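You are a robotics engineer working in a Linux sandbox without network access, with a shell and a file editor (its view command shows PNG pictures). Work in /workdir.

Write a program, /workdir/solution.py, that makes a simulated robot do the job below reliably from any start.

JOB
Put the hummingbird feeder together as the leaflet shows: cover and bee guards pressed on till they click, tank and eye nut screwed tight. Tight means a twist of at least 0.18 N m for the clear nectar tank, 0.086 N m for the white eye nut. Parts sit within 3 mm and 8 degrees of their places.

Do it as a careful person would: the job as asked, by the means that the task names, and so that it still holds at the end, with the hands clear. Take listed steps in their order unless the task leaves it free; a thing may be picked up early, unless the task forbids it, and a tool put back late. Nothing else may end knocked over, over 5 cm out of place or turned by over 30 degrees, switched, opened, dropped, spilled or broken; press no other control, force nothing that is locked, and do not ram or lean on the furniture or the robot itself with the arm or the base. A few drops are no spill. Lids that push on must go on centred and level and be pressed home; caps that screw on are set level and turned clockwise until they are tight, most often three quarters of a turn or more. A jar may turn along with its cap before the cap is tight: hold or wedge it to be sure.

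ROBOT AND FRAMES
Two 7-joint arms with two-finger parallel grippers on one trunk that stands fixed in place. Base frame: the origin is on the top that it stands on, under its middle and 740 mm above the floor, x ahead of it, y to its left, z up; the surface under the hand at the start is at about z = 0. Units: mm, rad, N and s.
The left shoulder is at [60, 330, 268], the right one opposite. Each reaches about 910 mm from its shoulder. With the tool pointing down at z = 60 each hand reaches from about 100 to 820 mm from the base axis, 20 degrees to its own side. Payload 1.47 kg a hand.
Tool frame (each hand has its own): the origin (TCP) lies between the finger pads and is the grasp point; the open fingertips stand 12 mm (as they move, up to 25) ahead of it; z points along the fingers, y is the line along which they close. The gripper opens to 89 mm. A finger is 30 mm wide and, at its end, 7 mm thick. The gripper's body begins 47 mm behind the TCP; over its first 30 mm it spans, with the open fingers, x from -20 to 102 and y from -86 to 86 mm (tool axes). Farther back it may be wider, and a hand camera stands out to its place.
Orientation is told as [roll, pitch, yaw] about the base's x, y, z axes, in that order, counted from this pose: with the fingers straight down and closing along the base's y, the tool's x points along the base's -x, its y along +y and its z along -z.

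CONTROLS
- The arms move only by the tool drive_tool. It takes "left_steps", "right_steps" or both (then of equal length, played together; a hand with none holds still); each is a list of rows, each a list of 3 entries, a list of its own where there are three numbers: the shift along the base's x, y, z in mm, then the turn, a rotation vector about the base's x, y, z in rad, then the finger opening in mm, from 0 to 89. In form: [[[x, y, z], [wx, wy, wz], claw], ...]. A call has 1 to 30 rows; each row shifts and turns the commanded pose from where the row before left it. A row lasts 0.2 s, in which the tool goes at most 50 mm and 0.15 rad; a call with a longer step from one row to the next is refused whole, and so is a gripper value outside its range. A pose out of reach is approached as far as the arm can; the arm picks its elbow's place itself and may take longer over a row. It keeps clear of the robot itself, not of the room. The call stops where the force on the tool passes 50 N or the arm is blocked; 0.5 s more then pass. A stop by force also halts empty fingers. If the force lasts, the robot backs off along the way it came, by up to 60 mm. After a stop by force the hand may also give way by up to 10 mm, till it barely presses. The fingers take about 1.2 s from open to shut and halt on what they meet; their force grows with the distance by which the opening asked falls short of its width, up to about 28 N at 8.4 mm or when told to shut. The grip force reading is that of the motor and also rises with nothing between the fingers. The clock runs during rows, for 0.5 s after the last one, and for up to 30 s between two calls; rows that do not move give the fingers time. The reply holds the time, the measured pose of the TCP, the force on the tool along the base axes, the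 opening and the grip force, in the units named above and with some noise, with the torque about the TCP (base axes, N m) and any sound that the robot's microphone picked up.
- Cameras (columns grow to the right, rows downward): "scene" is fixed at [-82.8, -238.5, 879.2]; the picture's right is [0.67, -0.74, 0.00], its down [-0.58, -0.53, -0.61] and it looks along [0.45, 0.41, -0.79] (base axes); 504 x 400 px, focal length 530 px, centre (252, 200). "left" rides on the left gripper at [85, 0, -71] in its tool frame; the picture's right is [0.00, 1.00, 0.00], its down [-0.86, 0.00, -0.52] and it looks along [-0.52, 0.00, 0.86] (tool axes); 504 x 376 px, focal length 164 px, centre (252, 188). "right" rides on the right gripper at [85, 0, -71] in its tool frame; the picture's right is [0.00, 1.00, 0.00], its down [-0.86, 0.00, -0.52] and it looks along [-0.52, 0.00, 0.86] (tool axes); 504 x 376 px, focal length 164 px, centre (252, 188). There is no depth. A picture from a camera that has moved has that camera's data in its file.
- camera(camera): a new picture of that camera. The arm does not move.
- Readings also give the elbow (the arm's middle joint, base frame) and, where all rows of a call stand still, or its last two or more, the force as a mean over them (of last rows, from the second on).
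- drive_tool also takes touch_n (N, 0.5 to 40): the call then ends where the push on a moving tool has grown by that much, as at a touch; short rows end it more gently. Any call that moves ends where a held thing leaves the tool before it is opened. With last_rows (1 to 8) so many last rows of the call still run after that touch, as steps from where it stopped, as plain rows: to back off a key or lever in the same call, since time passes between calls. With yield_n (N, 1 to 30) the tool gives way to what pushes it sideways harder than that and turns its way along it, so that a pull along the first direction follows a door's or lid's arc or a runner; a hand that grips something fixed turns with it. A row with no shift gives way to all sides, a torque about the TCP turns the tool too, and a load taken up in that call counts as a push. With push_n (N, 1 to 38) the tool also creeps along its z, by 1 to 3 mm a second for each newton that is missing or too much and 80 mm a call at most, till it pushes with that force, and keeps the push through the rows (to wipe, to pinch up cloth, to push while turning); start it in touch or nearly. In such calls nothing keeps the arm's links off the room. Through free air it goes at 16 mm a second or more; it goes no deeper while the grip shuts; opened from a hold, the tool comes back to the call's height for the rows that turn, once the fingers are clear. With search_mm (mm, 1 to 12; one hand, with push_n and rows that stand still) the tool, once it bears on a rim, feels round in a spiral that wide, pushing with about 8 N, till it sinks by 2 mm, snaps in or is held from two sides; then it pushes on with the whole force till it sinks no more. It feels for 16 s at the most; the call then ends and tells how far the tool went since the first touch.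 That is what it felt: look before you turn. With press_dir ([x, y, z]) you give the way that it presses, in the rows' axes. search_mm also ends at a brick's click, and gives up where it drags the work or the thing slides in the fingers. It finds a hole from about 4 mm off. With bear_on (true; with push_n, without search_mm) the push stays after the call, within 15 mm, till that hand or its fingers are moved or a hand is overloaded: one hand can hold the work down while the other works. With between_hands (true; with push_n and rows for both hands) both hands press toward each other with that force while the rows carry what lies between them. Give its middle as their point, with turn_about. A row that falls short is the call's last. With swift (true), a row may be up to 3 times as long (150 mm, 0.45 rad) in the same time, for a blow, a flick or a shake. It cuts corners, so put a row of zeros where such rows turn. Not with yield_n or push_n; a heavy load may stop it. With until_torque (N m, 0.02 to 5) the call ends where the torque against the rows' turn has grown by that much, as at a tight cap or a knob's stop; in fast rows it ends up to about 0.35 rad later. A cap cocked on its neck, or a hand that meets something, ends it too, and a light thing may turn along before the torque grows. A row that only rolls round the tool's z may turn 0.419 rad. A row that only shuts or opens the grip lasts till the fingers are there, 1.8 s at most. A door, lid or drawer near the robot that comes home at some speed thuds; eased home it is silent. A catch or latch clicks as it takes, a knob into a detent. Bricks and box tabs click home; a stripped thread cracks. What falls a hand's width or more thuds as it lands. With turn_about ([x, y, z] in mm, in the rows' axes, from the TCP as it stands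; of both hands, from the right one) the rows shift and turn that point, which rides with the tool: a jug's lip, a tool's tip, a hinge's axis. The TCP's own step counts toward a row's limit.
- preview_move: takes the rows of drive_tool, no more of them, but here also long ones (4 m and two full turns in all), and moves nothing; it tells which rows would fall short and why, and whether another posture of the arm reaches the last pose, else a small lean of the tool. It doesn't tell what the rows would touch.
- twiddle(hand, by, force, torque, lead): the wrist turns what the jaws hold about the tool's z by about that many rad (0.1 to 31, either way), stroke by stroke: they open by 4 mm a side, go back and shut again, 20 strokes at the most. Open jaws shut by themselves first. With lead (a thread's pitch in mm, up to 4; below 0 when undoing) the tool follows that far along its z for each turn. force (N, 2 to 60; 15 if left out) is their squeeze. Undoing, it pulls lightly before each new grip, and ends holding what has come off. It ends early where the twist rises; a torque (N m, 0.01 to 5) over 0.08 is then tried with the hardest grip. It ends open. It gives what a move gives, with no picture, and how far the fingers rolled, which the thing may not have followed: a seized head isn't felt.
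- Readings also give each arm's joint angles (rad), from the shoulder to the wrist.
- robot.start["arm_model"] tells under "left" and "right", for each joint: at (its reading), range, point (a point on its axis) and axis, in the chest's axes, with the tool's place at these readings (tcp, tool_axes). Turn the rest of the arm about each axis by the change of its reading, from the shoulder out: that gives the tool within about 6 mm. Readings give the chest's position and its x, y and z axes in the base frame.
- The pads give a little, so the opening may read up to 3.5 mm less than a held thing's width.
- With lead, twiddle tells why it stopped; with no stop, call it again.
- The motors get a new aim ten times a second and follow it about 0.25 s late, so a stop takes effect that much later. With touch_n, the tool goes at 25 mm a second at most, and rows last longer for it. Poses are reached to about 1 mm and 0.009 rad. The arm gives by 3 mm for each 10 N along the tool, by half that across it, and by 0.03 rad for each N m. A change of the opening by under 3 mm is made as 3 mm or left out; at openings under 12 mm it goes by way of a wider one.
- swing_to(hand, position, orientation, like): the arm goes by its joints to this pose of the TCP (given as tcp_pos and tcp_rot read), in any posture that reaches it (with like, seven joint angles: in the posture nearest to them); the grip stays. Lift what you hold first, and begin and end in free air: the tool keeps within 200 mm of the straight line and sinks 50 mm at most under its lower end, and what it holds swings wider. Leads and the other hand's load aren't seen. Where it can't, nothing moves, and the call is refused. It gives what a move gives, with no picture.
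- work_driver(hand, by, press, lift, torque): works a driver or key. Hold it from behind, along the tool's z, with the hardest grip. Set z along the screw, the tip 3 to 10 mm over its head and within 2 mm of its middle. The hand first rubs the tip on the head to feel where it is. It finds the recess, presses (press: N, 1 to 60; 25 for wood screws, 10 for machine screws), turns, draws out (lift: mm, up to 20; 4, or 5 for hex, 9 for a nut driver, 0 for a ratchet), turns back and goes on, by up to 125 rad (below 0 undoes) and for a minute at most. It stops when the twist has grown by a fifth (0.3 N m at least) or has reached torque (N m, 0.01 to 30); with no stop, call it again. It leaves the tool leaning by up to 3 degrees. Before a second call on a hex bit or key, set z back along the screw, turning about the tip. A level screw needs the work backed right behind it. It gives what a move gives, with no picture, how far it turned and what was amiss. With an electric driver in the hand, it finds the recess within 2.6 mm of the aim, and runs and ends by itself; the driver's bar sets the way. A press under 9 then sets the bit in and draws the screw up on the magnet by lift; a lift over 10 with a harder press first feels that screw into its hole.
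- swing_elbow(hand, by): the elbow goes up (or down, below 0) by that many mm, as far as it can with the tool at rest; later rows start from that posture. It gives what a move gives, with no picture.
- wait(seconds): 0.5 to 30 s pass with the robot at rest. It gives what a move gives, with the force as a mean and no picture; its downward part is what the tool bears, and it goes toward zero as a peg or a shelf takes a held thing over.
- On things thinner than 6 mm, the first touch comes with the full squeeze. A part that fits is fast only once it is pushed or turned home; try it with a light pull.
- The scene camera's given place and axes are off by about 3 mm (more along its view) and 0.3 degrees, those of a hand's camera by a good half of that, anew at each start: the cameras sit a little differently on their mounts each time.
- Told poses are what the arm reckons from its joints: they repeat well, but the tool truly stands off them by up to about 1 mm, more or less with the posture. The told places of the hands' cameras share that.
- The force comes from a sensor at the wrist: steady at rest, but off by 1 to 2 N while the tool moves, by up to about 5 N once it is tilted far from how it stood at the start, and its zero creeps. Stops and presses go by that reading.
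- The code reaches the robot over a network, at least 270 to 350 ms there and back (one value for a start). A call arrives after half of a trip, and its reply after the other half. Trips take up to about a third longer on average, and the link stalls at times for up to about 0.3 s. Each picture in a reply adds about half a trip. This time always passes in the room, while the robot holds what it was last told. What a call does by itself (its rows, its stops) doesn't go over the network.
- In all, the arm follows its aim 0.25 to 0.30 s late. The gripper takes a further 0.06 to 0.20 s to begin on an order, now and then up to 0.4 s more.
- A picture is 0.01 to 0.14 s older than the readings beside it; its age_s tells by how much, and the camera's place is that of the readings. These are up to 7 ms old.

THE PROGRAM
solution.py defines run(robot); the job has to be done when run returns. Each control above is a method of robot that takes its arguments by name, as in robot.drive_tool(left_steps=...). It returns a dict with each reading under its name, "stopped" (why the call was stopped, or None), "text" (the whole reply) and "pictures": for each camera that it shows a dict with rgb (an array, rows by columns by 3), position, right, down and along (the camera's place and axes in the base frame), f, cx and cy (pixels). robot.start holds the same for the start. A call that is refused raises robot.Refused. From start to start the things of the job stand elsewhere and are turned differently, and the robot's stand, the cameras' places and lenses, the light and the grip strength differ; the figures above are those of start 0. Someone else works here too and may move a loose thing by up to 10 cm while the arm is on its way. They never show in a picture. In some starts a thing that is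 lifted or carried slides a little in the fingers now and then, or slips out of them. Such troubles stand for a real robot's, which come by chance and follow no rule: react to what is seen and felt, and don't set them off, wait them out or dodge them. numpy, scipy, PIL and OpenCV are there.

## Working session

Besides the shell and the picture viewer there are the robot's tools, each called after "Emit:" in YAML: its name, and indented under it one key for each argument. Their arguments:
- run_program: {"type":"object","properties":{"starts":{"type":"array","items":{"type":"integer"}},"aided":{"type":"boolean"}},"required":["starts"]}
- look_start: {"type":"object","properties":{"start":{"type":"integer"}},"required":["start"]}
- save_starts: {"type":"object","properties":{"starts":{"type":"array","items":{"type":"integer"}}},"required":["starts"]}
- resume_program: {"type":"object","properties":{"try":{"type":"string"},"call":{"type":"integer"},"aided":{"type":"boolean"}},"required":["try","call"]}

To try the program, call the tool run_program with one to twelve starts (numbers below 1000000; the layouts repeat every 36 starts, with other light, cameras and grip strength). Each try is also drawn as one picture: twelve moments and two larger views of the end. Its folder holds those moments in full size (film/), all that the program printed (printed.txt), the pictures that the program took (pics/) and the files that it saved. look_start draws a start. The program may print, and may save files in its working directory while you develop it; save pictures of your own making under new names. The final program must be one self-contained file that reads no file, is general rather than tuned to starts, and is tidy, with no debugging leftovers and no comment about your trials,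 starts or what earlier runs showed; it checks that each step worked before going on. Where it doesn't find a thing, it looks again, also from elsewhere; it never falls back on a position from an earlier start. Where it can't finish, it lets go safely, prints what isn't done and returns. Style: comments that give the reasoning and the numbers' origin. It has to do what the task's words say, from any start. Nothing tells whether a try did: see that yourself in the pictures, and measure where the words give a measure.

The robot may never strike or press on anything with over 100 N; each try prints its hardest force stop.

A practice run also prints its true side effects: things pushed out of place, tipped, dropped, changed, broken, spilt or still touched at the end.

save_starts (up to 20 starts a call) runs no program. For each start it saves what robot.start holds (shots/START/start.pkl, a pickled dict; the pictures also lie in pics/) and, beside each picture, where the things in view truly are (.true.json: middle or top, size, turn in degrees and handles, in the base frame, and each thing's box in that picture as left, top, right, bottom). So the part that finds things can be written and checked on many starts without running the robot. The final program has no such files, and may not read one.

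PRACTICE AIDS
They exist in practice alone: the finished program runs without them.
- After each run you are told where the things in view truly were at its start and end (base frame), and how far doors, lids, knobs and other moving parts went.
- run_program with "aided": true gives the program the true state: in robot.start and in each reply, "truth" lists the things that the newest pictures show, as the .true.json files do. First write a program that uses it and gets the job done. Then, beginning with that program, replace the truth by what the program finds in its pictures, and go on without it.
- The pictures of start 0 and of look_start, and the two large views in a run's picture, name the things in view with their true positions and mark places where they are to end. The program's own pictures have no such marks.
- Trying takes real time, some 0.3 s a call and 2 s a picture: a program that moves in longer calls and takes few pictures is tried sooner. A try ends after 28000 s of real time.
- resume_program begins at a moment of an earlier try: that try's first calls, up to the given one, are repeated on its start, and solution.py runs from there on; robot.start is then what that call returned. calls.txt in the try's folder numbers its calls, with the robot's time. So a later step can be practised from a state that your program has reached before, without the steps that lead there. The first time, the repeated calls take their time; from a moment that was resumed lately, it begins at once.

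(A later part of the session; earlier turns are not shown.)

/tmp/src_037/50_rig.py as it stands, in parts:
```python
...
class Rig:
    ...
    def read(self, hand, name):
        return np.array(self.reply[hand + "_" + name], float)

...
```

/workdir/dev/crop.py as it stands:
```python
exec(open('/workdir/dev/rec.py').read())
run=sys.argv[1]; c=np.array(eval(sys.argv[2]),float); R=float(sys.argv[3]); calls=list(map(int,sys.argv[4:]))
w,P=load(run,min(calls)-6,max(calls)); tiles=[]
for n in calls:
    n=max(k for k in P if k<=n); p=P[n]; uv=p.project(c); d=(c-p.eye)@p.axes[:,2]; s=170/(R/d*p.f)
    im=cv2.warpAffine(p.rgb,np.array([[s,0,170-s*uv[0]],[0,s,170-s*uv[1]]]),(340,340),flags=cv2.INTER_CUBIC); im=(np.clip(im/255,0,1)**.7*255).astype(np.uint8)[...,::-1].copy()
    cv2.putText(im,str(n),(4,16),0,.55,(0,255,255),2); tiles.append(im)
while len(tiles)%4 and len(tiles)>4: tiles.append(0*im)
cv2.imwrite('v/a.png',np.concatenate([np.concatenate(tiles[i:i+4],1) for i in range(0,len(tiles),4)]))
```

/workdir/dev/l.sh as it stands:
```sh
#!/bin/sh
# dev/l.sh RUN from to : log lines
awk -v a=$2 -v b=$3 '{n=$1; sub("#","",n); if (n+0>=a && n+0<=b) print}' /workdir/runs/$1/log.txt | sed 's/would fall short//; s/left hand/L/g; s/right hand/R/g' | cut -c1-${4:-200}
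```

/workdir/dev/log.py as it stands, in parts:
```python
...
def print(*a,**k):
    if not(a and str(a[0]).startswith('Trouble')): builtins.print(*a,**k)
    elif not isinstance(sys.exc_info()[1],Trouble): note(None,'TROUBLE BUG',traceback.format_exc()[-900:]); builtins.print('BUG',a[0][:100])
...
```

```bash
cd /workdir; grep -h -B1 -A2 "search_mm" runs/03[5-7]_start*/log.txt | grep -v "^--" | python3 -c "
import sys,re
L=sys.stdin.read().split('\n')
for i,l in enumerate(L):
    if 'search_mm' in l: print(re.sub(r'#\d+ \d+s ','',L[i-1])[:50],'|',l[l.rfind('[\'')+2:][-90:] if '[\'' in l else '','|',re.sub(r'#\d+ \d+s ','',L[i+1])[:50])
"; grep -n "TROUBLE\|PERCH GONE\|SLIP" runs/037_start34/notes.txt runs/037_start8/notes.txt | cut -c1-170
```

```text
touch bee guard [0.39 1.12 5.33] | the right tool went since the first touch: [1.1, -2.3, 0.1]'] | after search [ 1.79 -0.68  0.93]
touch ant moat [ 0.35 -0.61 20.45] | left tool went since the first touch: [3.7, 0.5, -0.1]', 'head pan, tilt: [0.162, 1.112]'] | after search [ 3.75 -0.11  0.05]
touch flower [-0.32  0.59 16.71] | .7]', 'stopped in row 3 (right hand): it sank and bears again, or is held from two sides'] | after search [-0.12  1.09 -0.09]
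touch flower [-0.12  0.17 16.23] | the right tool went since the first touch: [2.9, 0.6, -0.2]'] | after search [ 2.88  1.37 -0.37]
touch bee guard [ 0.62 -0.2   5.95] | the left tool went since the first touch: [0.8, -3.0, 0.0]'] | after search [ 2.42 -3.5   1.35]
touch perch [-0.03 -0.83 14.2 ] | .4]', 'stopped in row 3 (right hand): it sank and bears again, or is held from two sides'] | 188 dri r 1  p [315.1, -54.9, 67.5] r [ 0.   -0.42
touch bee guard [0.51 1.02 5.53] | the right tool went since the first touch: [-0.5, -1.4, -4.2]'] | after search [ 0.31 -0.08  1.03]
touch bee guard [0.47 0.4  5.44] | the right tool went since the first touch: [3.2, 1.0, 0.0]'] | after search [4.47 1.9  0.54]
touch bee guard [ 0.72 -0.99  5.81] | the left tool went since the first touch: [0.8, -3.0, 0.0]'] | after search [ 1.82 -3.99  1.01]
touch flower [ 0.7   0.96 16.84] | the right tool went since the first touch: [3.3, -0.3, -0.1]'] | after search [4.2  0.96 0.04]
touch flower [ 0.72  0.35 16.62] | the right tool went since the first touch: [0.1, -2.6, -0.4]'] | after search [ 0.72 -2.05 -0.18]
touch flower [ 0.43  0.69 16.74] | the right tool went since the first touch: [2.9, 0.2, -0.1]'] | after search [2.93 1.49 0.24]
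touch bee guard [0.17 0.99 5.77] | the right tool went since the first touch: [3.0, 1.0, 0.1]'] | after search [2.97 2.49 1.67]
touch flower [ 0.5   0.27 17.53] | 7.0]', 'stopped in row 3 (left hand): it sank and bears again, or is held from two sides'] | after search [ 1.2  -0.33  0.33]
touch bee guard [ 1.02 -0.13  6.04] | the left tool went since the first touch: [-3.6, -0.9, -4.8]'] | after search [-1.48 -0.93  1.44]
touch flower [ 0.5   0.45 16.71] | the right tool went since the first touch: [1.1, -3.1, -0.2]'] | after search [ 2.   -1.45 -0.29]
touch bee guard [0.38 0.19 5.65] | the right tool went since the first touch: [1.1, -3.2, 0.0]'] | after search [ 1.48 -2.61  1.25]
touch flower [ 0.81  0.28 16.62] | the right tool went since the first touch: [3.7, -0.2, -0.2]'] | after search [4.61 0.98 0.02]
touch flower [ 0.15  0.86 16.22] | the right tool went since the first touch: [2.8, 0.2, -0.1]'] | after search [ 3.45  1.06 -0.18]
touch bee guard [-0.54  1.03  5.92] | the right tool went since the first touch: [1.0, -3.3, 0.0]'] | after search [ 1.16 -1.77  1.12]
touch bee guard [0.35 0.79 5.27] | nap', 'stopped in row 3 (right hand): it sank and bears again, or is held from two sides'] | after search [0.95 1.29 0.07]
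touch bee guard [0.08 0.91 5.94] | the right tool went since the first touch: [3.4, 0.2, 0.0]'] | after search [3.98 0.71 1.34]
touch rain hat [-0.16 -0.04  6.76] | the right tool went since the first touch: [0.5, -2.9, -0.7]'] | 749 dri r 1  p [362.7, -157.4, 184.4] r [-0.    0.
touch flower [ 0.3   0.49 16.73] | the left tool went since the first touch: [3.0, 0.8, -0.1]'] | after search [ 4.3   0.89 -0.07]
touch perch [ 1.14  0.22 11.9 ] | the right tool went since the first touch: [0.6, -2.1, -0.8]'] | after search [ 1.04 -1.58 -0.8 ]
touch flower [ 0.15  0.18 16.73] | the right tool went since the first touch: [1.2, -3.0, -0.3]'] | after search [ 1.65 -2.32  0.03]
touch bee guard [0.69 0.31 5.43] | the right tool went since the first touch: [0.1, -3.6, 0.0]'] | after search [ 1.69 -3.09  1.23]
touch flower [ 0.34  1.07 16.66] | the right tool went since the first touch: [3.3, -0.3, -0.2]'] | after search [ 4.54  0.87 -0.34]
touch bee guard [ 0.35 -0.42  6.25] | the left tool went since the first touch: [0.8, -3.3, 0.0]'] | after search [ 1.35 -3.62  1.35]
touch bee guard [0.43 0.14 5.22] | the left tool went since the first touch: [2.4, 0.8, -4.0]'] | after search [3.53 0.74 1.32]
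touch bee guard [0.55 0.6  5.21] | the right tool went since the first touch: [0.0, -2.9, -0.1]'] | after search [ 1.25 -2.4   0.91]
touch flower [ 0.24 -0.09 16.62] | 6.8]', 'stopped in row 3 (left hand): it sank and bears again, or is held from two sides'] | after search [ 0.94 -0.59 -0.28]
touch bee guard [-0.02  0.49  5.34] | the left tool went since the first touch: [3.1, 0.7, 0.1]'] | after search [4.58 0.79 1.24]
touch bee guard [0.82 0.12 5.28] | the left tool went since the first touch: [2.8, 0.4, 0.0]'] | after search [3.82 0.62 1.18]
touch bee guard [ 1.07 -0.53  4.91] | the left tool went since the first touch: [2.6, 0.7, -0.1]'] | after search [ 4.27 -0.13  1.01]
touch bee guard [ 0.71 -0.14  4.82] | the left tool went since the first touch: [3.5, 0.0, 0.0]'] | after search [ 4.51 -0.24  1.02]
touch bee guard [ 0.41 -0.12  5.26] | the left tool went since the first touch: [1.3, 2.2, -4.5]'] | after search [2.11 2.08 1.16]
touch ant moat [ 0.38 -0.33 31.68] | the left tool went since the first touch: [-2.1, -0.3, -2.7]'] | after search [-1.62 -1.03 -1.82]
touch perch [ 0.74  0.05 12.42] | .9]', 'stopped in row 3 (right hand): it sank and bears again, or is held from two sides'] | after search [-7.26 -0.35  2.32]
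touch flower [ 0.3   0.39 16.12] | the right tool went since the first touch: [0.7, -2.4, -0.2]'] | after search [ 1.8  -1.31 -0.38]
touch flower [ 1.07 -0.42 16.24] | the right tool went since the first touch: [3.2, 1.1, -0.3]'] | after search [ 4.37  1.48 -0.36]
touch bee guard [0.27 0.31 5.11] | the right tool went since the first touch: [0.0, -2.4, 0.0]'] | after search [ 1.27 -1.79  1.21]
touch bee guard [0.56 0.03 5.19] | the left tool went since the first touch: [-1.6, -2.8, -4.0]'] | after search [ 0.06 -3.27  0.99]
touch flower [-0.04  0.71 16.52] | .5]', 'stopped in row 3 (right hand): it sank and bears again, or is held from two sides'] | after search [ 0.86  1.81 -0.08]
touch bee guard [0.46 0.98 5.26] | the right tool went since the first touch: [3.2, 0.5, 0.0]'] | after search [3.96 2.08 1.36]
touch flower [ 0.23 -0.95 16.91] | the left tool went since the first touch: [2.6, -0.4, -0.2]'] | after search [ 3.13 -0.85 -0.09]
touch bee guard [ 0.03 -0.38  5.04] | the left tool went since the first touch: [0.0, -2.7, 0.0]'] | after search [ 0.43 -3.78  1.14]
runs/037_start34/notes.txt:44:#193 258s TROUBLE the perch is not in its seat
runs/037_start34/notes.txt:55:#250 345s SLIP
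runs/037_start34/notes.txt:60:#261 363s PERCH GONE [ 402.2 -100.3   28. ] yaw -32.1 tilt 0.0
runs/037_start34/notes.txt:181:#699 1144s SLIP
runs/037_start34/notes.txt:204:#771 1308s PERCH GONE [310.4   1.   28. ] yaw 115.9 tilt 0.0
runs/037_start34/notes.txt:210:#800 1367s TROUBLE the right hand did not arrive (out of reach)
runs/037_start34/notes.txt:212:#810 1385s TROUBLE the right hand did not arrive (out of reach)
runs/037_start34/notes.txt:214:#820 1404s TROUBLE the right hand did not arrive (out of reach)
runs/037_start8/notes.txt:8:#78 142s TROUBLE the grip on the cover failed
runs/037_start8/notes.txt:14:#100 174s SLIP
runs/037_start8/notes.txt:152:#561 946s TROUBLE the left hand did not arrive (out of reach)
runs/037_start8/notes.txt:154:#572 970s TROUBLE the left hand did not arrive (out of reach)
runs/037_start8/notes.txt:156:#584 995s TROUBLE the left hand did not arrive (out of reach)
```

```bash
cd /workdir; dev/l.sh 037_start34 769 826 250; echo; dev/l.sh 037_start8 545 592 250
```

```text
769 cam l 
770 dri l 2  p [342.1, -63.6, 253.2] r [-0.01  0.01  0.21] F [0.4, 0.0, 0.5] Tz 0.0 op 88.9 sw -2 q7 -1.969 
771 cam l 
#771 1307s feeder covered basin [343.1 -66.5  16. ] yaw -121.9 tilt 0.0 0.61 turn -31.00 0.96 [343.2 -66.4  16. ] yaw -154.1 tilt 0.0
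#771 1308s seated tank [-0.6   0.17  0.38] 0.31 0.81 0.80
#771 1308s PERCH GONE [310.4   1.   28. ] yaw 115.9 tilt 0.0
772 pre l 
773 dri l 30  p [370.2, 604.6, 349.2] r [ 0.    0.   -2.74] F [0.3, -0.3, 0.1] Tz 0.0 op 88.9 sw -1 q7 -0.312 
774 dri l 5  p [260.4, 676.1, 349.7] r [ 0.   0.  -2.1] F [0.6, -0.2, 0.4] Tz 0.0 op 88.9 sw -4 q7 0.044 
775 pre r 
776 dri r 30  p [350.7, 71.5, 349.6] r [ 0.   -0.   -0.69] F [-0.6, -0.9, -0.5] Tz 0.0 op 88.9 sw 3 q7 -1.478 
777 dri r 6  p [350.6, 71.6, 139.7] r [-0.    0.   -0.69] F [-0.7, -0.4, -0.4] Tz 0.01 op 88.9 sw 6 q7 -1.405 
778 cam r 
779 dri r 2  p [303.5, 14.3, 140.1] r [-0.   -0.   -0.69] F [-0.6, -0.5, -0.7] Tz 0.0 op 88.9 sw -1 q7 -1.517 
780 cam r 
#780 1326s ===== perch try 1
#780 1331s plan perch [260.9 -11.4  29.5] yaw -25.6 tilt 4.0 right Spot cost 0.19 w 13.0 lean 12>6 to [450.  70.  12.]
781 pre r 
782 dri r 3  p [292.9, 52.9, 97.0] r [ 0.04 -0.2  -0.45] F [-0.5, -0.7, -0.5] Tz 0.02 op 88.9 sw 4 q7 -1.272 
783 cam r 
784 dri r 2  p [260.7, -13.7, 97.5] r [ 0.04 -0.2  -0.45] F [-0.3, -0.6, -1.0] Tz 0.02 op 88.9 sw -4 q7 -1.429 
785 cam r 
#785 1344s inspect perch True [260.2  -9.8  31.2] yaw -26.9 tilt 11.5 (0.7, 0.54, 2) 19
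#785 1346s plan perch [260.2  -9.8  31.2] yaw -26.9 tilt 11.5 right Spot cost 0.19 w 13.0 lean 8>6 to [450.  70.  12.]
786 dri r 1  p [260.8, -13.6, 97.5] r [ 0.04 -0.2  -0.45] F [-0.1, -0.6, -0.6] Tz 0.02 op 24.7 sw -4 q7 -1.429 
787 dri r 2  p [255.8, -13.1, 76.4] r [ 0.11 -0.09 -0.5 ] F [-0.4, -0.6, -0.5] Tz 0.02 op 24.7 sw -3 q7 -1.52 
788 pre r 
789 dri r 6 {'touch_n': 5} p [258.3, -11.9, 52.7] r [ 0.11 -0.09 -0.49] F [-0.7, -0.6, -0.5] Tz 0.01 op 24.7 sw 0 q7 -1.417 
790 dri r 1  p [259.1, -11.7, 54.0] r [ 0.11 -0.1  -0.5 ] F [-0.6, -0.8, -0.5] Tz 0.02 op 24.7 sw 0 q7 -1.391 
791 dri r 1  p [259.3, -11.2, 54.9] r [ 0.11 -0.1  -0.5 ] F [0.4, 0.5, 1.8] Tz 0.02 op 12.9 sw 0 q7 -1.393 
792 dri r 2  p [259.0, -12.0, 74.4] r [ 0.1  -0.09 -0.49] F [-0.2, -0.7, -0.1] Tz 0.01 op 12.9 sw -3 q7 -1.524 
793 pre r 
794 dri r 16  p [467.0, -31.9, 95.2] r [ 0.    0.1  -0.79] F [-1.0, -0.2, 0.2] Tz -0.01 op 12.9 sw 5 q7 -1.773 
795 cam r 
796 dri r 2  p [466.4, 53.3, 94.4] r [-0.    0.1  -0.78] F [-1.0, -0.6, -0.4] Tz -0.02 op 12.9 sw 7 q7 -1.607 
797 cam r 
#797 1363s held perch [4.36 0.02 1.41] [ -0.09 -14.06  -0.25] moved 6.27 found 0.52 0.38
798 dri r 2  p [455.1, 65.7, 52.6] r [-0.    0.1  -0.79] F [-2.2, -5.4, 9.6] Tz -0.02 op 12.9 sw 8 q7 -1.56 
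799 dri r 3  p [455.1, 65.9, 52.6] r [-0.    0.1  -0.79] F [-1.5, -4.7, 8.6] Tz 0.0 op 12.9 sw 8 q7 -1.562 
800 dri r 2  p [455.3, 66.0, 52.6] r [ 0.    0.1  -0.79] F [-2.7, -8.5, 17.5] Tz 0.03 op 12.9 sw 8 q7 -1.562 
#800 1367s TROUBLE the R did not arrive (out of reach)
801 pre r 
802 dri r 3  p [463.2, -30.2, 84.1] r [ 0.    0.11 -0.78] F [-0.6, -0.8, -0.5] Tz -0.01 op 13.3 sw 6 q7 -1.766 
803 dri r 3  p [463.1, -30.1, 84.1] r [ 0.    0.11 -0.78] F [-0.6, -0.6, -0.3] Tz -0.01 op 13.3 sw 6 q7 -1.766 
804 dri r 3  p [466.8, -30.5, 95.0] r [-0.    0.1  -0.78] F [-0.9, -0.4, -0.6] Tz -0.02 op 13.3 sw 5 q7 -1.761 
805 cam r 
806 dri r 2  p [465.3, 51.7, 94.9] r [ 0.    0.1  -0.79] F [-0.4, -0.7, -0.4] Tz -0.01 op 13.3 sw 8 q7 -1.595 
807 cam r 
#807 1376s held perch [ 3.93 -0.35  0.79] [ -0.49 -14.71  -0.14] moved 5.71 found 0.38 0.34
808 dri r 2  p [454.5, 67.5, 52.0] r [ 0.    0.1  -0.79] F [-0.8, -2.3, 6.4] Tz 0.01 op 13.3 sw 8 q7 -1.562 
809 dri r 3  p [454.6, 67.6, 52.0] r [ 0.    0.1  -0.79] F [-1.2, -2.6, 6.6] Tz 0.0 op 13.3 sw 8 q7 -1.562 
810 dri r 2  p [454.7, 67.7, 52.0] r [ 0.    0.1  -0.79] F [-2.9, -4.1, 14.4] Tz 0.01 op 13.3 sw 8 q7 -1.564 
#810 1385s TROUBLE the R did not arrive (out of reach)
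811 pre r 
812 dri r 3  p [465.6, -32.0, 86.1] r [ 0.    0.1  -0.78] F [-0.9, -0.6, -0.4] Tz -0.02 op 13.3 sw 5 q7 -1.763 
813 dri r 3  p [465.5, -32.1, 86.0] r [ 0.    0.1  -0.78] F [-1.0, -0.5, -0.3] Tz -0.02 op 13.3 sw 5 q7 -1.763 
814 dri r 3  p [466.2, -32.5, 95.1] r [ 0.    0.1  -0.78] F [-0.9, -0.3, -0.1] Tz -0.01 op 13.3 sw 5 q7 -1.766 
815 cam r 
816 dri r 2  p [467.0, 52.4, 95.0] r [-0.01  0.1  -0.79] F [-1.1, -0.3, -0.3] Tz -0.02 op 13.3 sw 8 q7 -1.595 
817 cam r 
#817 1393s held perch [4.34 0.04 0.9 ] [  0.13 -16.15   0.12] moved 6.22 found 0.46 0.37
818 dri r 2  p [454.4, 67.3, 51.7] r [ 0.01  0.1  -0.78] F [-1.1, -2.4, 6.4] Tz 0.02 op 13.3 sw 9 q7 -1.545 
819 dri r 3  p [454.4, 67.4, 51.7] r [ 0.01  0.1  -0.78] F [-1.0, -2.6, 6.6] Tz 0.01 op 13.3 sw 9 q7 -1.546 
820 dri r 2  p [454.7, 67.5, 51.7] r [ 0.01  0.1  -0.78] F [-2.8, -4.9, 13.6] Tz 0.02 op 13.3 sw 9 q7 -1.55 
#820 1404s TROUBLE the R did not arrive (out of reach)
821 pre r 
822 dri r 3  p [464.3, -31.9, 86.3] r [-0.    0.1  -0.79] F [-0.6, -0.1, -0.5] Tz -0.01 op 12.9 sw 6 q7 -1.742 
823 dri r 3  p [464.2, -31.7, 86.2] r [-0.    0.1  -0.79] F [-0.6, -0.4, -0.4] Tz -0.01 op 12.9 sw 6 q7 -1.742 
824 dri r 3  p [466.5, -32.1, 95.1] r [-0.    0.1  -0.79] F [-0.5, -0.3, -0.4] Tz -0.02 op 12.9 sw 6 q7 -1.745 
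825 cam r 
826 dri r 2  p [466.9, 53.4, 94.8] r [-0.    0.1  -0.78] F [-0.7, -0.4, -0.7] Tz -0.01 op 12.9 sw 8 q7 -1.599 

545 pre l 
546 dri l 1  p [245.0, 545.4, 73.0] r [ 0.01 -0.64 -2.22] F [0.0, 1.0, 0.7] Tz 0.0 op 66.0 sw 3 q7 -0.016 
547 dri l 1  p [245.4, 544.4, 73.1] r [-0.   -0.64 -2.21] F [-0.1, 1.1, 0.7] Tz 0.02 op 66.0 sw 3 q7 -0.002 
548 dri l 1  p [244.9, 545.4, 72.9] r [ 0.01 -0.64 -2.22] F [0.1, 1.1, 0.6] Tz 0.0 op 66.0 sw 3 q7 -0.016 
549 dri l 1  p [245.6, 544.6, 72.9] r [ 0.01 -0.64 -2.22] F [0.1, 1.1, 0.7] Tz 0.01 op 66.0 sw 3 q7 -0.014 
550 dri l 12 {'touch_n': 5} p [228.6, 523.0, 36.9] r [-0.01 -0.64 -2.21] F [0.1, 1.3, 0.8] Tz 0.03 op 66.0 sw 3 q7 -0.009 
551 dri l 1  p [228.7, 523.4, 37.0] r [-0.01 -0.64 -2.21] F [-0.2, 0.9, 1.2] Tz 0.03 op 52.7 sw 3 q7 -0.009 
552 dri l 2  p [228.8, 523.0, 58.3] r [ 0.01 -0.64 -2.22] F [0.0, 1.2, 0.1] Tz 0.02 op 52.7 sw 2 q7 -0.009 
553 pre l 
554 dri l 30  p [229.7, -58.1, 137.2] r [0.   0.   2.15] F [-0.5, 0.3, -0.2] Tz 0.0 op 52.7 sw 2 q7 0.136 
555 cam l 
556 dri l 2  p [289.1, -20.6, 137.4] r [ 0.   -0.    2.15] F [0.0, 0.4, 0.0] Tz -0.01 op 52.7 sw 2 q7 -0.033 
557 cam l 
#557 938s held tank [ 3.24 -1.08 -0.38] [0.33 3.18 1.82] moved 5.01 found 0.38 0.50
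558 pre l 
559 dri l 7  p [335.8, -93.9, 98.5] r [-0.01  0.93  2.09] F [-1.3, 4.6, 18.4] Tz -0.15 op 52.7 sw -21 q7 -0.459 
560 dri l 3  p [335.9, -94.1, 98.4] r [-0.01  0.93  2.09] F [-1.3, 4.4, 17.9] Tz -0.14 op 52.7 sw -21 q7 -0.459 
561 dri l 3  p [337.5, -96.0, 97.4] r [-0.    0.94  2.09] F [0.4, 0.6, 30.7] Tz -0.15 op 52.7 sw -22 q7 -0.463 
#561 946s TROUBLE the L did not arrive (out of reach)
562 pre l 
563 dri l 24  p [287.5, -201.1, 121.0] r [ 0.   -0.04 -2.64] F [-0.3, 0.1, -0.2] Tz 0.0 op 52.7 sw 14 q7 1.449 
564 dri l 3  p [287.5, -201.0, 121.2] r [ 0.   -0.04 -2.64] F [-0.3, 0.3, -0.3] Tz 0.0 op 52.7 sw 14 q7 1.447 
565 dri l 5  p [291.0, -207.3, 136.7] r [ 0.   -0.01 -2.63] F [-0.1, 0.3, 0.0] Tz 0.0 op 52.7 sw 14 q7 1.487 
566 cam l 
567 dri l 2  p [256.8, -146.2, 137.5] r [ 0.    0.   -2.63] F [-0.1, -0.1, -0.3] Tz 0.0 op 52.7 sw 9 q7 1.557 
568 cam l 
#568 960s held tank [ 0.61  0.28 -1.1 ] [ 0.06  0.58 -0.41] moved 1.09 found 0.44 0.47
569 pre l 
570 dri l 22  p [332.0, -95.4, 95.9] r [0.01 0.93 2.1 ] F [-4.9, 1.5, 14.4] Tz -0.1 op 52.7 sw -26 q7 -0.55 
571 dri l 3  p [332.4, -95.4, 95.8] r [0.01 0.93 2.1 ] F [-4.3, 1.6, 13.9] Tz -0.12 op 52.7 sw -26 q7 -0.55 
572 dri l 3  p [334.5, -96.5, 95.0] r [0.02 0.93 2.1 ] F [-6.6, -2.9, 22.9] Tz -0.05 op 52.7 sw -26 q7 -0.55 
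#572 970s TROUBLE the L did not arrive (out of reach)
573 swi l 0 {'by': 400} p [335.0, -96.5, 94.5] r [0.01 0.94 2.09] F [-5.3, -3.6, 21.9] Tz -0.05 op 53.0 sw -17 q7 -0.344 ['L out of reach, approached as far as the arm can: row 1']
574 pre l 
575 dri l 22  p [376.5, 21.4, 124.0] r [-0.02 -0.03  0.64] F [-0.2, 0.4, -0.3] Tz 0.01 op 53.0 sw 0 q7 -1.689 
576 dri l 3  p [376.5, 21.5, 124.0] r [-0.02 -0.03  0.64] F [-0.2, 0.4, -0.3] Tz 0.0 op 53.0 sw 0 q7 -1.688 
577 dri l 4  p [373.7, 13.0, 136.8] r [0.   0.   0.64] F [-0.3, 0.2, -0.1] Tz -0.01 op 53.0 sw 0 q7 -1.712 
578 cam l 
579 dri l 2  p [415.7, -43.0, 137.2] r [-0.   -0.    0.65] F [-0.4, 0.3, -0.1] Tz -0.01 op 53.0 sw 0 q7 -1.676 
580 cam l 
#580 985s held tank [ 2.38  0.11 -0.24] [-0.05  1.45  0.08] moved 2.85 found 0.41 0.44
581 pre l 
582 dri l 22  p [337.6, -90.5, 94.0] r [-0.02  0.92  2.08] F [1.6, 5.8, 10.3] Tz -0.18 op 52.7 sw -30 q7 -0.675 
583 dri l 3  p [337.4, -90.7, 94.0] r [-0.02  0.92  2.08] F [1.5, 5.5, 10.1] Tz -0.17 op 52.7 sw -30 q7 -0.675 
584 dri l 2  p [338.0, -93.0, 93.1] r [-0.01  0.93  2.09] F [3.8, 5.5, 15.9] Tz -0.22 op 52.7 sw -31 q7 -0.675 
#584 995s TROUBLE the L did not arrive (out of reach)
585 swi l 0 {'by': 400} p [338.1, -93.8, 92.4] r [-0.    0.94  2.09] F [4.4, 3.0, 13.5] Tz -0.25 op 53.0 sw -17 q7 -0.361 ['L out of reach, approached as far as the arm can: row 1']
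586 pre l 
587 dri l 30  p [404.0, -184.4, 129.7] r [ 0.04 -0.07 -1.71] F [0.1, 0.5, 0.1] Tz 0.01 op 53.0 sw 13 q7 2.232 
588 dri l 2  p [408.8, -190.5, 129.1] r [ 0.01 -0.02 -1.53] F [-0.1, 0.3, -0.1] Tz -0.01 op 53.0 sw 15 q7 2.412 
589 dri l 3  p [408.5, -190.6, 129.0] r [ 0.01 -0.02 -1.53] F [-0.1, 0.3, -0.2] Tz -0.01 op 53.0 sw 15 q7 2.412 
590 dri l 3  p [413.0, -192.8, 137.5] r [ 0.   -0.   -1.53] F [-0.2, 0.1, -0.4] Tz -0.01 op 53.0 sw 16 q7 2.417 
591 cam l 
592 dri l 2  p [343.0, -194.9, 137.0] r [-0.01  0.   -1.54] F [-0.2, 0.4, -0.4] Tz 0.0 op 53.0 sw 13 q7 2.513 
```

```bash
cd /workdir; dev/l.sh 037_start8 532 545 200 | grep "#"; dev/l.sh 037_start8 592 606 200; python3 dev/crop.py 037_start8 "(336,-94,10)" 190 555 557 566 568 578 580 591 593; cp v/a.png v/b.png; dev/l.sh 037_start34 826 838 200;  python3 dev/crop.py 037_start34 "(450,66,10)" 130 795 797 807 817
```

```text
#532 902s feeder covered basin [306.5 152.   16. ] yaw 16.8 tilt 0.0 0.90 turn 0.00 0.90 [306.5 152.   16. ] yaw 16.8 tilt 0.0
#532 903s seated bee guard [ 0.01  0.26 -0.53] 1.54 0.97 0.75
#532 903s ===== tank try 1
#532 903s plan tank [244.  550.2   0. ] yaw 0.0 tilt 3.6 left Seat cost 1.14 w 54.0 lean 4>0 to [306. 152.  28.]
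#537 909s inspect tank True [190.6 472.1  27.4] yaw -118.3 tilt 90.3 (0.63, 0.55, 2) 20
#537 911s plan tank [190.6 472.1  27.4] yaw -118.3 tilt 90.3 left Spot cost 1.71 w 54.0 lean 38>52 to [ 340. -100.    0.]
#542 916s inspect tank True [182.7 461.7  26.4] yaw 48.2 tilt 89.3 (0.81, 0.6, 2) 20
#542 916s plan tank [182.7 461.7  26.4] yaw 48.2 tilt 89.3 left Spot cost 1.68 w 54.0 lean 37>52 to [ 340. -100.    0.]
592 dri l 2  p [343.0, -194.9, 137.0] r [-0.01  0.   -1.54] F [-0.2, 0.4, -0.4] Tz 0.0 op 53.0 sw 13 q7 2.513 
593 cam l 
#593 1012s held tank [0.2  0.76 2.36] [-0.1   0.39 -0.6 ] moved 3.41 found 0.40 0.45
594 pre l 
595 dri l 28  p [334.9, -92.8, 92.1] r [0.01 0.92 2.11] F [-1.9, 3.0, 6.6] Tz -0.14 op 52.7 sw -8 q7 -0.152 
596 dri l 3  p [335.1, -92.7, 92.1] r [0.01 0.92 2.11] F [-2.1, 3.1, 6.2] Tz -0.12 op 52.7 sw -8 q7 -0.15 
597 dri l 1  p [334.8, -93.2, 92.0] r [0.   0.92 2.09] F [-3.4, 1.8, 10.8] Tz -0.08 op 52.7 sw -8 q7 -0.155 
598 dri l 1  p [335.2, -93.7, 91.3] r [-0.01  0.92  2.09] F [-3.9, 0.6, 14.0] Tz -0.07 op 52.7 sw -8 q7 -0.168 
599 dri l 1  p [336.0, -92.9, 91.3] r [0.01 0.93 2.09] F [-2.4, -0.9, 16.2] Tz -0.07 op 52.7 sw -8 q7 -0.157 
600 dri l 1  p [336.1, -92.6, 91.3] r [0.01 0.93 2.1 ] F [-2.0, -2.6, 18.9] Tz -0.07 op 52.7 sw -8 q7 -0.157 
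601 dri l 1  p [335.8, -93.8, 91.1] r [-0.01  0.92  2.08] F [-1.2, -3.4, 23.3] Tz -0.05 op 52.7 sw -8 q7 -0.173 
602 dri l 13 {'touch_n': 3} p [336.2, -93.5, 90.4] r [-0.02  0.92  2.08] F [-0.6, 3.3, 1.1] Tz -0.15 op 52.7 sw -8 q7 -0.175 ['stopped in row 4 (L): touch']
603 dri l 1  p [336.3, -93.7, 90.4] r [-0.01  0.92  2.08] F [-0.5, 3.3, 1.4] Tz -0.17 op 66.0 sw -8 q7 -0.173 ['heard: thud']
604 dri l 4  p [318.1, -62.2, 117.7] r [-0.01  0.92  2.08] F [-0.5, 3.1, 1.3] Tz -0.15 op 66.0 sw -5 q7 -0.11 
#604 1033s ===== tank try 4
#604 1033s plan tank [ 341.8 -101.7   13.3] yaw 120.1 tilt 0.6 left Seat cost 1.13 w 54.0 lean 1>0 to [306. 152.  28.]
605 pre l 
606 dri l 8  p [296.8, -29.4, 238.0] r [-0.01  0.    2.1 ] F [-0.3, 0.4, 0.2] Tz 0.0 op 88.7 sw -5 q7 0.021 
826 dri r 2  p [466.9, 53.4, 94.8] r [-0.    0.1  -0.78] F [-0.7, -0.4, -0.7] Tz -0.01 op 12.9 sw 8 q7 -1.599 
827 cam r 
#827 1413s held perch [ 6.18 -0.1  -1.13] [  0.13 -14.14  -0.28] moved 6.08 found 0.46 0.38
828 dri r 2  p [454.3, 66.9, 51.2] r [-0.    0.1  -0.78] F [-1.3, -2.4, 6.7] Tz 0.02 op 12.9 sw 9 q7 -1.552 
829 dri r 3  p [454.3, 67.0, 51.2] r [-0.    0.1  -0.78] F [-1.0, -2.0, 6.8] Tz 0.01 op 12.9 sw 9 q7 -1.552 
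830 dri r 1  p [454.3, 67.1, 51.2] r [ 0.    0.1  -0.78] F [-1.9, -3.2, 11.8] Tz 0.01 op 12.9 sw 9 q7 -1.552 
831 dri r 1  p [454.4, 67.2, 51.2] r [ 0.    0.1  -0.78] F [-3.3, -6.1, 18.8] Tz 0.02 op 12.9 sw 9 q7 -1.55 
832 dri r 1  p [454.6, 67.2, 51.1] r [ 0.01  0.1  -0.79] F [-3.8, -7.8, 24.7] Tz 0.12 op 12.9 sw 9 q7 -1.55 
833 dri r 1  p [454.4, 67.6, 51.0] r [ 0.01  0.1  -0.79] F [-3.0, -7.4, 28.4] Tz 0.04 op 12.9 sw 9 q7 -1.543 
834 dri r 1  p [455.0, 67.6, 50.5] r [ 0.    0.1  -0.78] F [-3.9, -9.5, 34.3] Tz -0.03 op 12.9 sw 9 q7 -1.546 
835 dri r 14 {'touch_n': 3} p [455.9, 67.2, 49.1] r [ 0.01  0.1  -0.79] F [-0.8, -0.2, -0.5] Tz -0.01 op 12.9 sw 9 q7 -1.546 ['stopped in row 3 (R): touch']
836 dri r 1  p [455.9, 67.1, 49.3] r [ 0.01  0.1  -0.79] F [-0.6, -0.4, 0.1] Tz -0.01 op 24.7 sw 9 q7 -1.546 
837 dri r 2  p [457.3, 65.3, 71.3] r [ 0.01  0.1  -0.79] F [-0.6, -0.1, -0.5] Tz -0.01 op 24.7 sw 9 q7 -1.553 
#837 1424s ===== perch try 4
#837 1426s plan perch [452.9  70.4  25.7] yaw -44.9 tilt 20.6 right Seat cost 1.68 w 13.0 lean 28>8 to [310.   1.  28.]
838 pre r 
```

View /workdir/v/b.png

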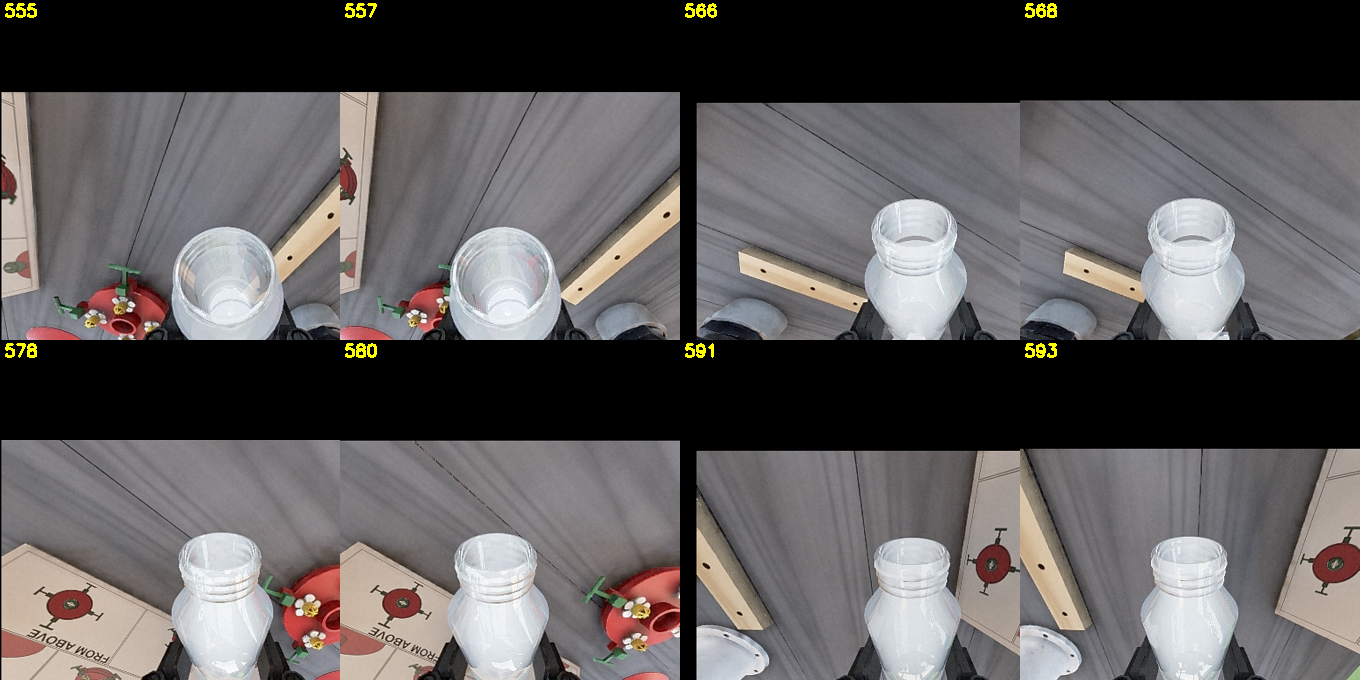

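View /workdir/v/a.png

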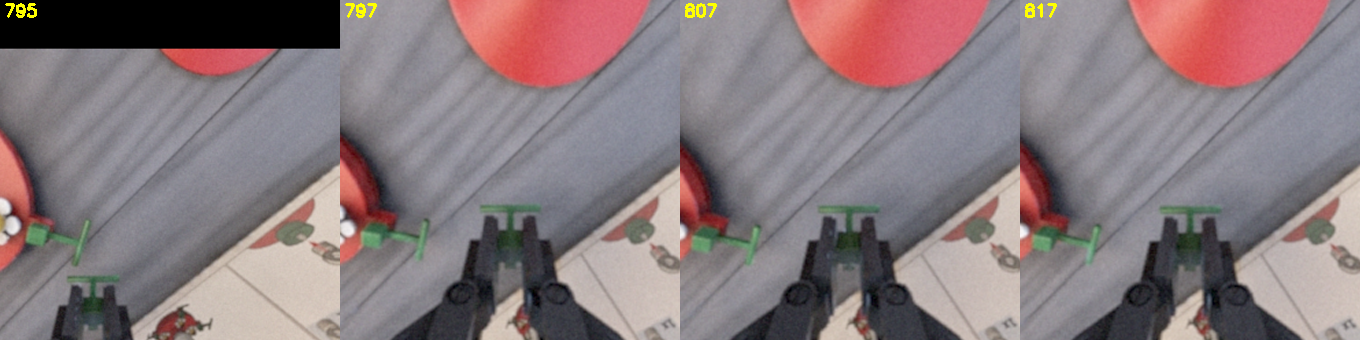

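```bash
cd /workdir; grep -v "twist\|tighten\|press " runs/037_start34/notes.txt | sed -n 30,95p | cut -c1-170; python3 dev/crop.py 037_start34 "(343,-70,25)" 140 193 261 300 400 600 730 771 780
```

```text
#157 211s plan perch [ 337.  -264.7   12.3] yaw -31.4 tilt 21.0 right Seat cost 1.03 w 13.0 lean 21>0 to [286. -28.  28.]
#163 216s inspect perch True [ 337.5 -265.8   12.2] yaw -30.9 tilt 20.8 (0.68, 0.91, 2) 19
#163 216s plan perch [ 337.5 -265.8   12.2] yaw -30.9 tilt 20.8 right Seat cost 1.02 w 13.0 lean 21>0 to [286. -28.  28.]
#182 233s held perch [-2.8   0.58  1.42] [ 0.23 -0.03  0.02] moved 2.18 found 0.47 0.80
#182 233s feeder covered basin [344.3 -74.4  16. ] yaw -128.2 tilt 0.0 0.92 turn 0.00 0.92 [344.3 -74.4  16. ] yaw -128.2 tilt 0.0
#185 237s touch perch [ 0.74  0.05 12.42]
#186 249s after search [-7.26 -0.35  2.32]
#193 256s feeder covered basin [343.4 -72.7  16. ] yaw -127.3 tilt 0.0 0.28 turn 15.00 0.29 [342.8 -72.5  16. ] yaw -112.4 tilt 0.0
#193 256s feeder covered basin [336.  -60.6  16. ] yaw -130.1 tilt 0.0 0.65 turn 9.00 0.95 [336.  -60.5  16. ] yaw -121.2 tilt 0.0
#193 258s seated perch [-0.82 -1.04  0.47] 4.45 0.17 0.04
#193 258s TROUBLE the perch is not in its seat
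#201 270s ===== perch try 2
#201 276s plan perch [428.8 -88.9   8.1] yaw 98.8 tilt 69.5 left Seat cost 5.36 w 5.2 lean 42>30 to [272. -22.  28.]
#217 293s mount left [ 0.42 -1.03 -1.05  3.61 -0.94  1.18] 0.95 5 [336.6 -59.8  16. ] yaw -121.3 tilt 0.1
#217 299s plan perch [428.8 -88.9   8.1] yaw 98.8 tilt 69.5 left Seat cost 5.06 w 5.2 lean 42>30 to [272. -22.  28.]
#222 307s inspect perch True [429.  -87.5   7.8] yaw 98.1 tilt 70.3 (0.75, 0.92, 2) 20
#222 311s plan perch [429.  -87.5   7.8] yaw 98.1 tilt 70.3 left Seat cost 5.18 w 5.2 lean 43>30 to [272. -22.  28.]
#239 329s held perch [-0.59  0.17  0.63] [-1.78 -6.98  1.07] moved 1.06 found 0.73 0.80
#239 329s feeder covered basin [336.7 -59.6  16. ] yaw -121.3 tilt 0.0 0.91 turn 0.00 0.91 [336.7 -59.6  16. ] yaw -121.3 tilt 0.0
#243 339s pull 0.00
#250 345s held perch [-0.91  0.05 -4.06] [-1.46  2.64  1.39] moved 4.92 found 0.42 0.76
#250 345s SLIP
#250 345s feeder covered basin [337.2 -59.7  16. ] yaw -121.4 tilt 0.0 0.92 turn 0.00 0.92 [337.2 -59.7  16. ] yaw -121.4 tilt 0.0
#253 352s touch perch [ 0.04 -0.53 -3.74]
#261 359s feeder covered basin [338.6 -60.5  16. ] yaw -122.1 tilt 0.0 0.83 turn 1.00 0.83 [338.6 -60.5  16. ] yaw -122.1 tilt 0.0
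#261 363s seated perch [0.09 2.39 1.4 ] 3.49 0.32 0.49
#261 363s PERCH GONE [ 402.2 -100.3   28. ] yaw -32.1 tilt 0.0
#268 376s ===== perch try 1
#268 382s plan perch [204.9  15.    8.3] yaw -38.0 tilt 90.2 right Spot cost 6.09 w 5.2 lean 20>28 to [469.  70.   8.]
#274 392s inspect perch True [204.1  16.3   8.4] yaw -38.5 tilt 90.7 (0.75, 0.89, 2) 19
#274 397s plan perch [204.1  16.3   8.4] yaw -38.5 tilt 90.7 right Spot cost 6.00 w 5.2 lean 20>28 to [469.  70.   8.]
#290 418s held perch [ 1.64 -0.33 -2.65] [ 0.44 -3.12 -0.18] moved 1.21 found 0.72 0.83
#295 424s ===== perch try 2
#295 431s plan perch [469.5  70.6   7.4] yaw -137.0 tilt 70.4 right Spot cost 3.92 w 5.2 lean 36>22 to [ 366. -264.   13.]
#301 440s inspect perch True [469.4  71.2   8.3] yaw -138.0 tilt 69.9 (0.76, 0.93, 2) 19
#301 440s plan perch [469.4  71.2   8.3] yaw -138.0 tilt 69.9 right Seat cost 4.79 w 5.2 lean 42>30 to [ 299. -124.   28.]
#319 456s held perch [-0.53  0.04 -0.94] [-0.55  0.11 -0.44] moved 1.47 found 0.65 0.83
#319 456s feeder covered basin [338.1 -61.3  16. ] yaw -122.2 tilt 0.0 0.87 turn 0.00 0.87 [338.1 -61.3  16. ] yaw -122.2 tilt 0.0
#323 464s touch perch [ 0.64 -0.47 -4.71]
#331 470s feeder covered basin [337.8 -62.   16. ] yaw -122.0 tilt 0.0 0.78 turn 0.00 0.78 [337.8 -62.   16. ] yaw -122.0 tilt 0.0
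#331 470s feeder covered basin [337.8 -62.   16. ] yaw -122.0 tilt 0.0 0.78 turn 0.00 0.78 [337.8 -62.   16. ] yaw -122.0 tilt 0.0
#331 470s seated perch [0.05 0.27 1.99] 3.47 0.86 0.70
#331 470s ===== perch try 1
#331 470s plan perch [ 429.8 -402.8   12.3] yaw -39.2 tilt 21.1 right Seat cost 1.01 w 13.0 lean 21>0 to [ 401. -102.   28.]
#338 479s inspect perch True [ 429.2 -404.1   12.3] yaw -41.6 tilt 20.9 (0.71, 0.95, 2) 19
#338 479s plan perch [ 429.2 -404.1   12.3] yaw -41.6 tilt 20.9 right Seat cost 1.01 w 13.0 lean 21>0 to [ 401. -102.   28.]
#349 490s held perch [-1.33 -0.02  2.1 ] [-0.31 -1.19 -0.09] moved 0.37 found 0.76 0.77
#349 490s feeder covered basin [338.3 -62.1  16. ] yaw -122.0 tilt 0.0 0.91 turn 0.00 0.91 [338.3 -62.1  16. ] yaw -122.0 tilt 0.0
#356 499s touch perch [0.72 0.44 0.42]
#363 504s feeder covered basin [338.5 -62.4  16. ] yaw -121.4 tilt 0.0 0.88 turn 0.00 0.88 [338.5 -62.4  16. ] yaw -121.4 tilt 0.0
#363 507s seated perch [ 0.45 -0.69 -4.88] 3.65 0.98 0.61
#363 507s ===== flower try 1
#363 508s plan flower [216.3 -75.8   0.1] yaw 60.7 tilt 0.4 right Seat cost 0.62 w 32.4 lean 0>0 to [ 315. -102.   28.]
#369 514s inspect flower True [215.8 -75.7   0. ] yaw 60.7 tilt 0.3 (0.78, 0.89, 2) 19
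#369 514s plan flower [215.8 -75.7   0. ] yaw 60.7 tilt 0.3 right Seat cost 0.63 w 32.4 lean 0>0 to [ 315. -102.   28.]
#382 527s held flower [-1.25 -0.09  1.15] [ 0.22 -0.49  0.64] moved 0.26 found 0.71 0.74
#382 527s feeder covered basin [338.2 -62.5  16. ] yaw -121.4 tilt 0.0 0.89 turn 0.00 0.89 [338.2 -62.5  16. ] yaw -121.4 tilt 0.0
#385 541s touch flower [-0.28  0.33 -0.06]
#391 545s feeder covered basin [338.2 -62.3  16. ] yaw -121.5 tilt 0.0 0.87 turn 0.00 0.87 [338.2 -62.3  16. ] yaw -121.5 tilt 0.0
#391 548s seated flower [0.   0.12 1.43] 1.99 0.93 0.70
#391 548s ===== flower try 1
#391 549s plan flower [ 435.8 -203.9    0. ] yaw 52.0 tilt 0.1 right Seat cost 0.63 w 32.4 lean 0>0 to [362. -23.  28.]
#396 554s inspect flower True [ 436.  -203.2    0. ] yaw 51.7 tilt 0.1 (0.82, 0.96, 2) 18
#396 554s plan flower [ 436.  -203.2    0. ] yaw 51.7 tilt 0.1 right Seat cost 0.63 w 32.4 lean 0>0 to [362. -23.  28.]
#410 568s held flower [-1.06  0.09  0.36] [-0.11 -1.05  0.45] moved 0.73 found 0.72 0.76
#410 568s feeder covered basin [338.2 -62.5  16. ] yaw -121.4 tilt 0.0 0.91 turn 0.00 0.91 [338.2 -62.5  16. ] yaw -121.4 tilt 0.0
```

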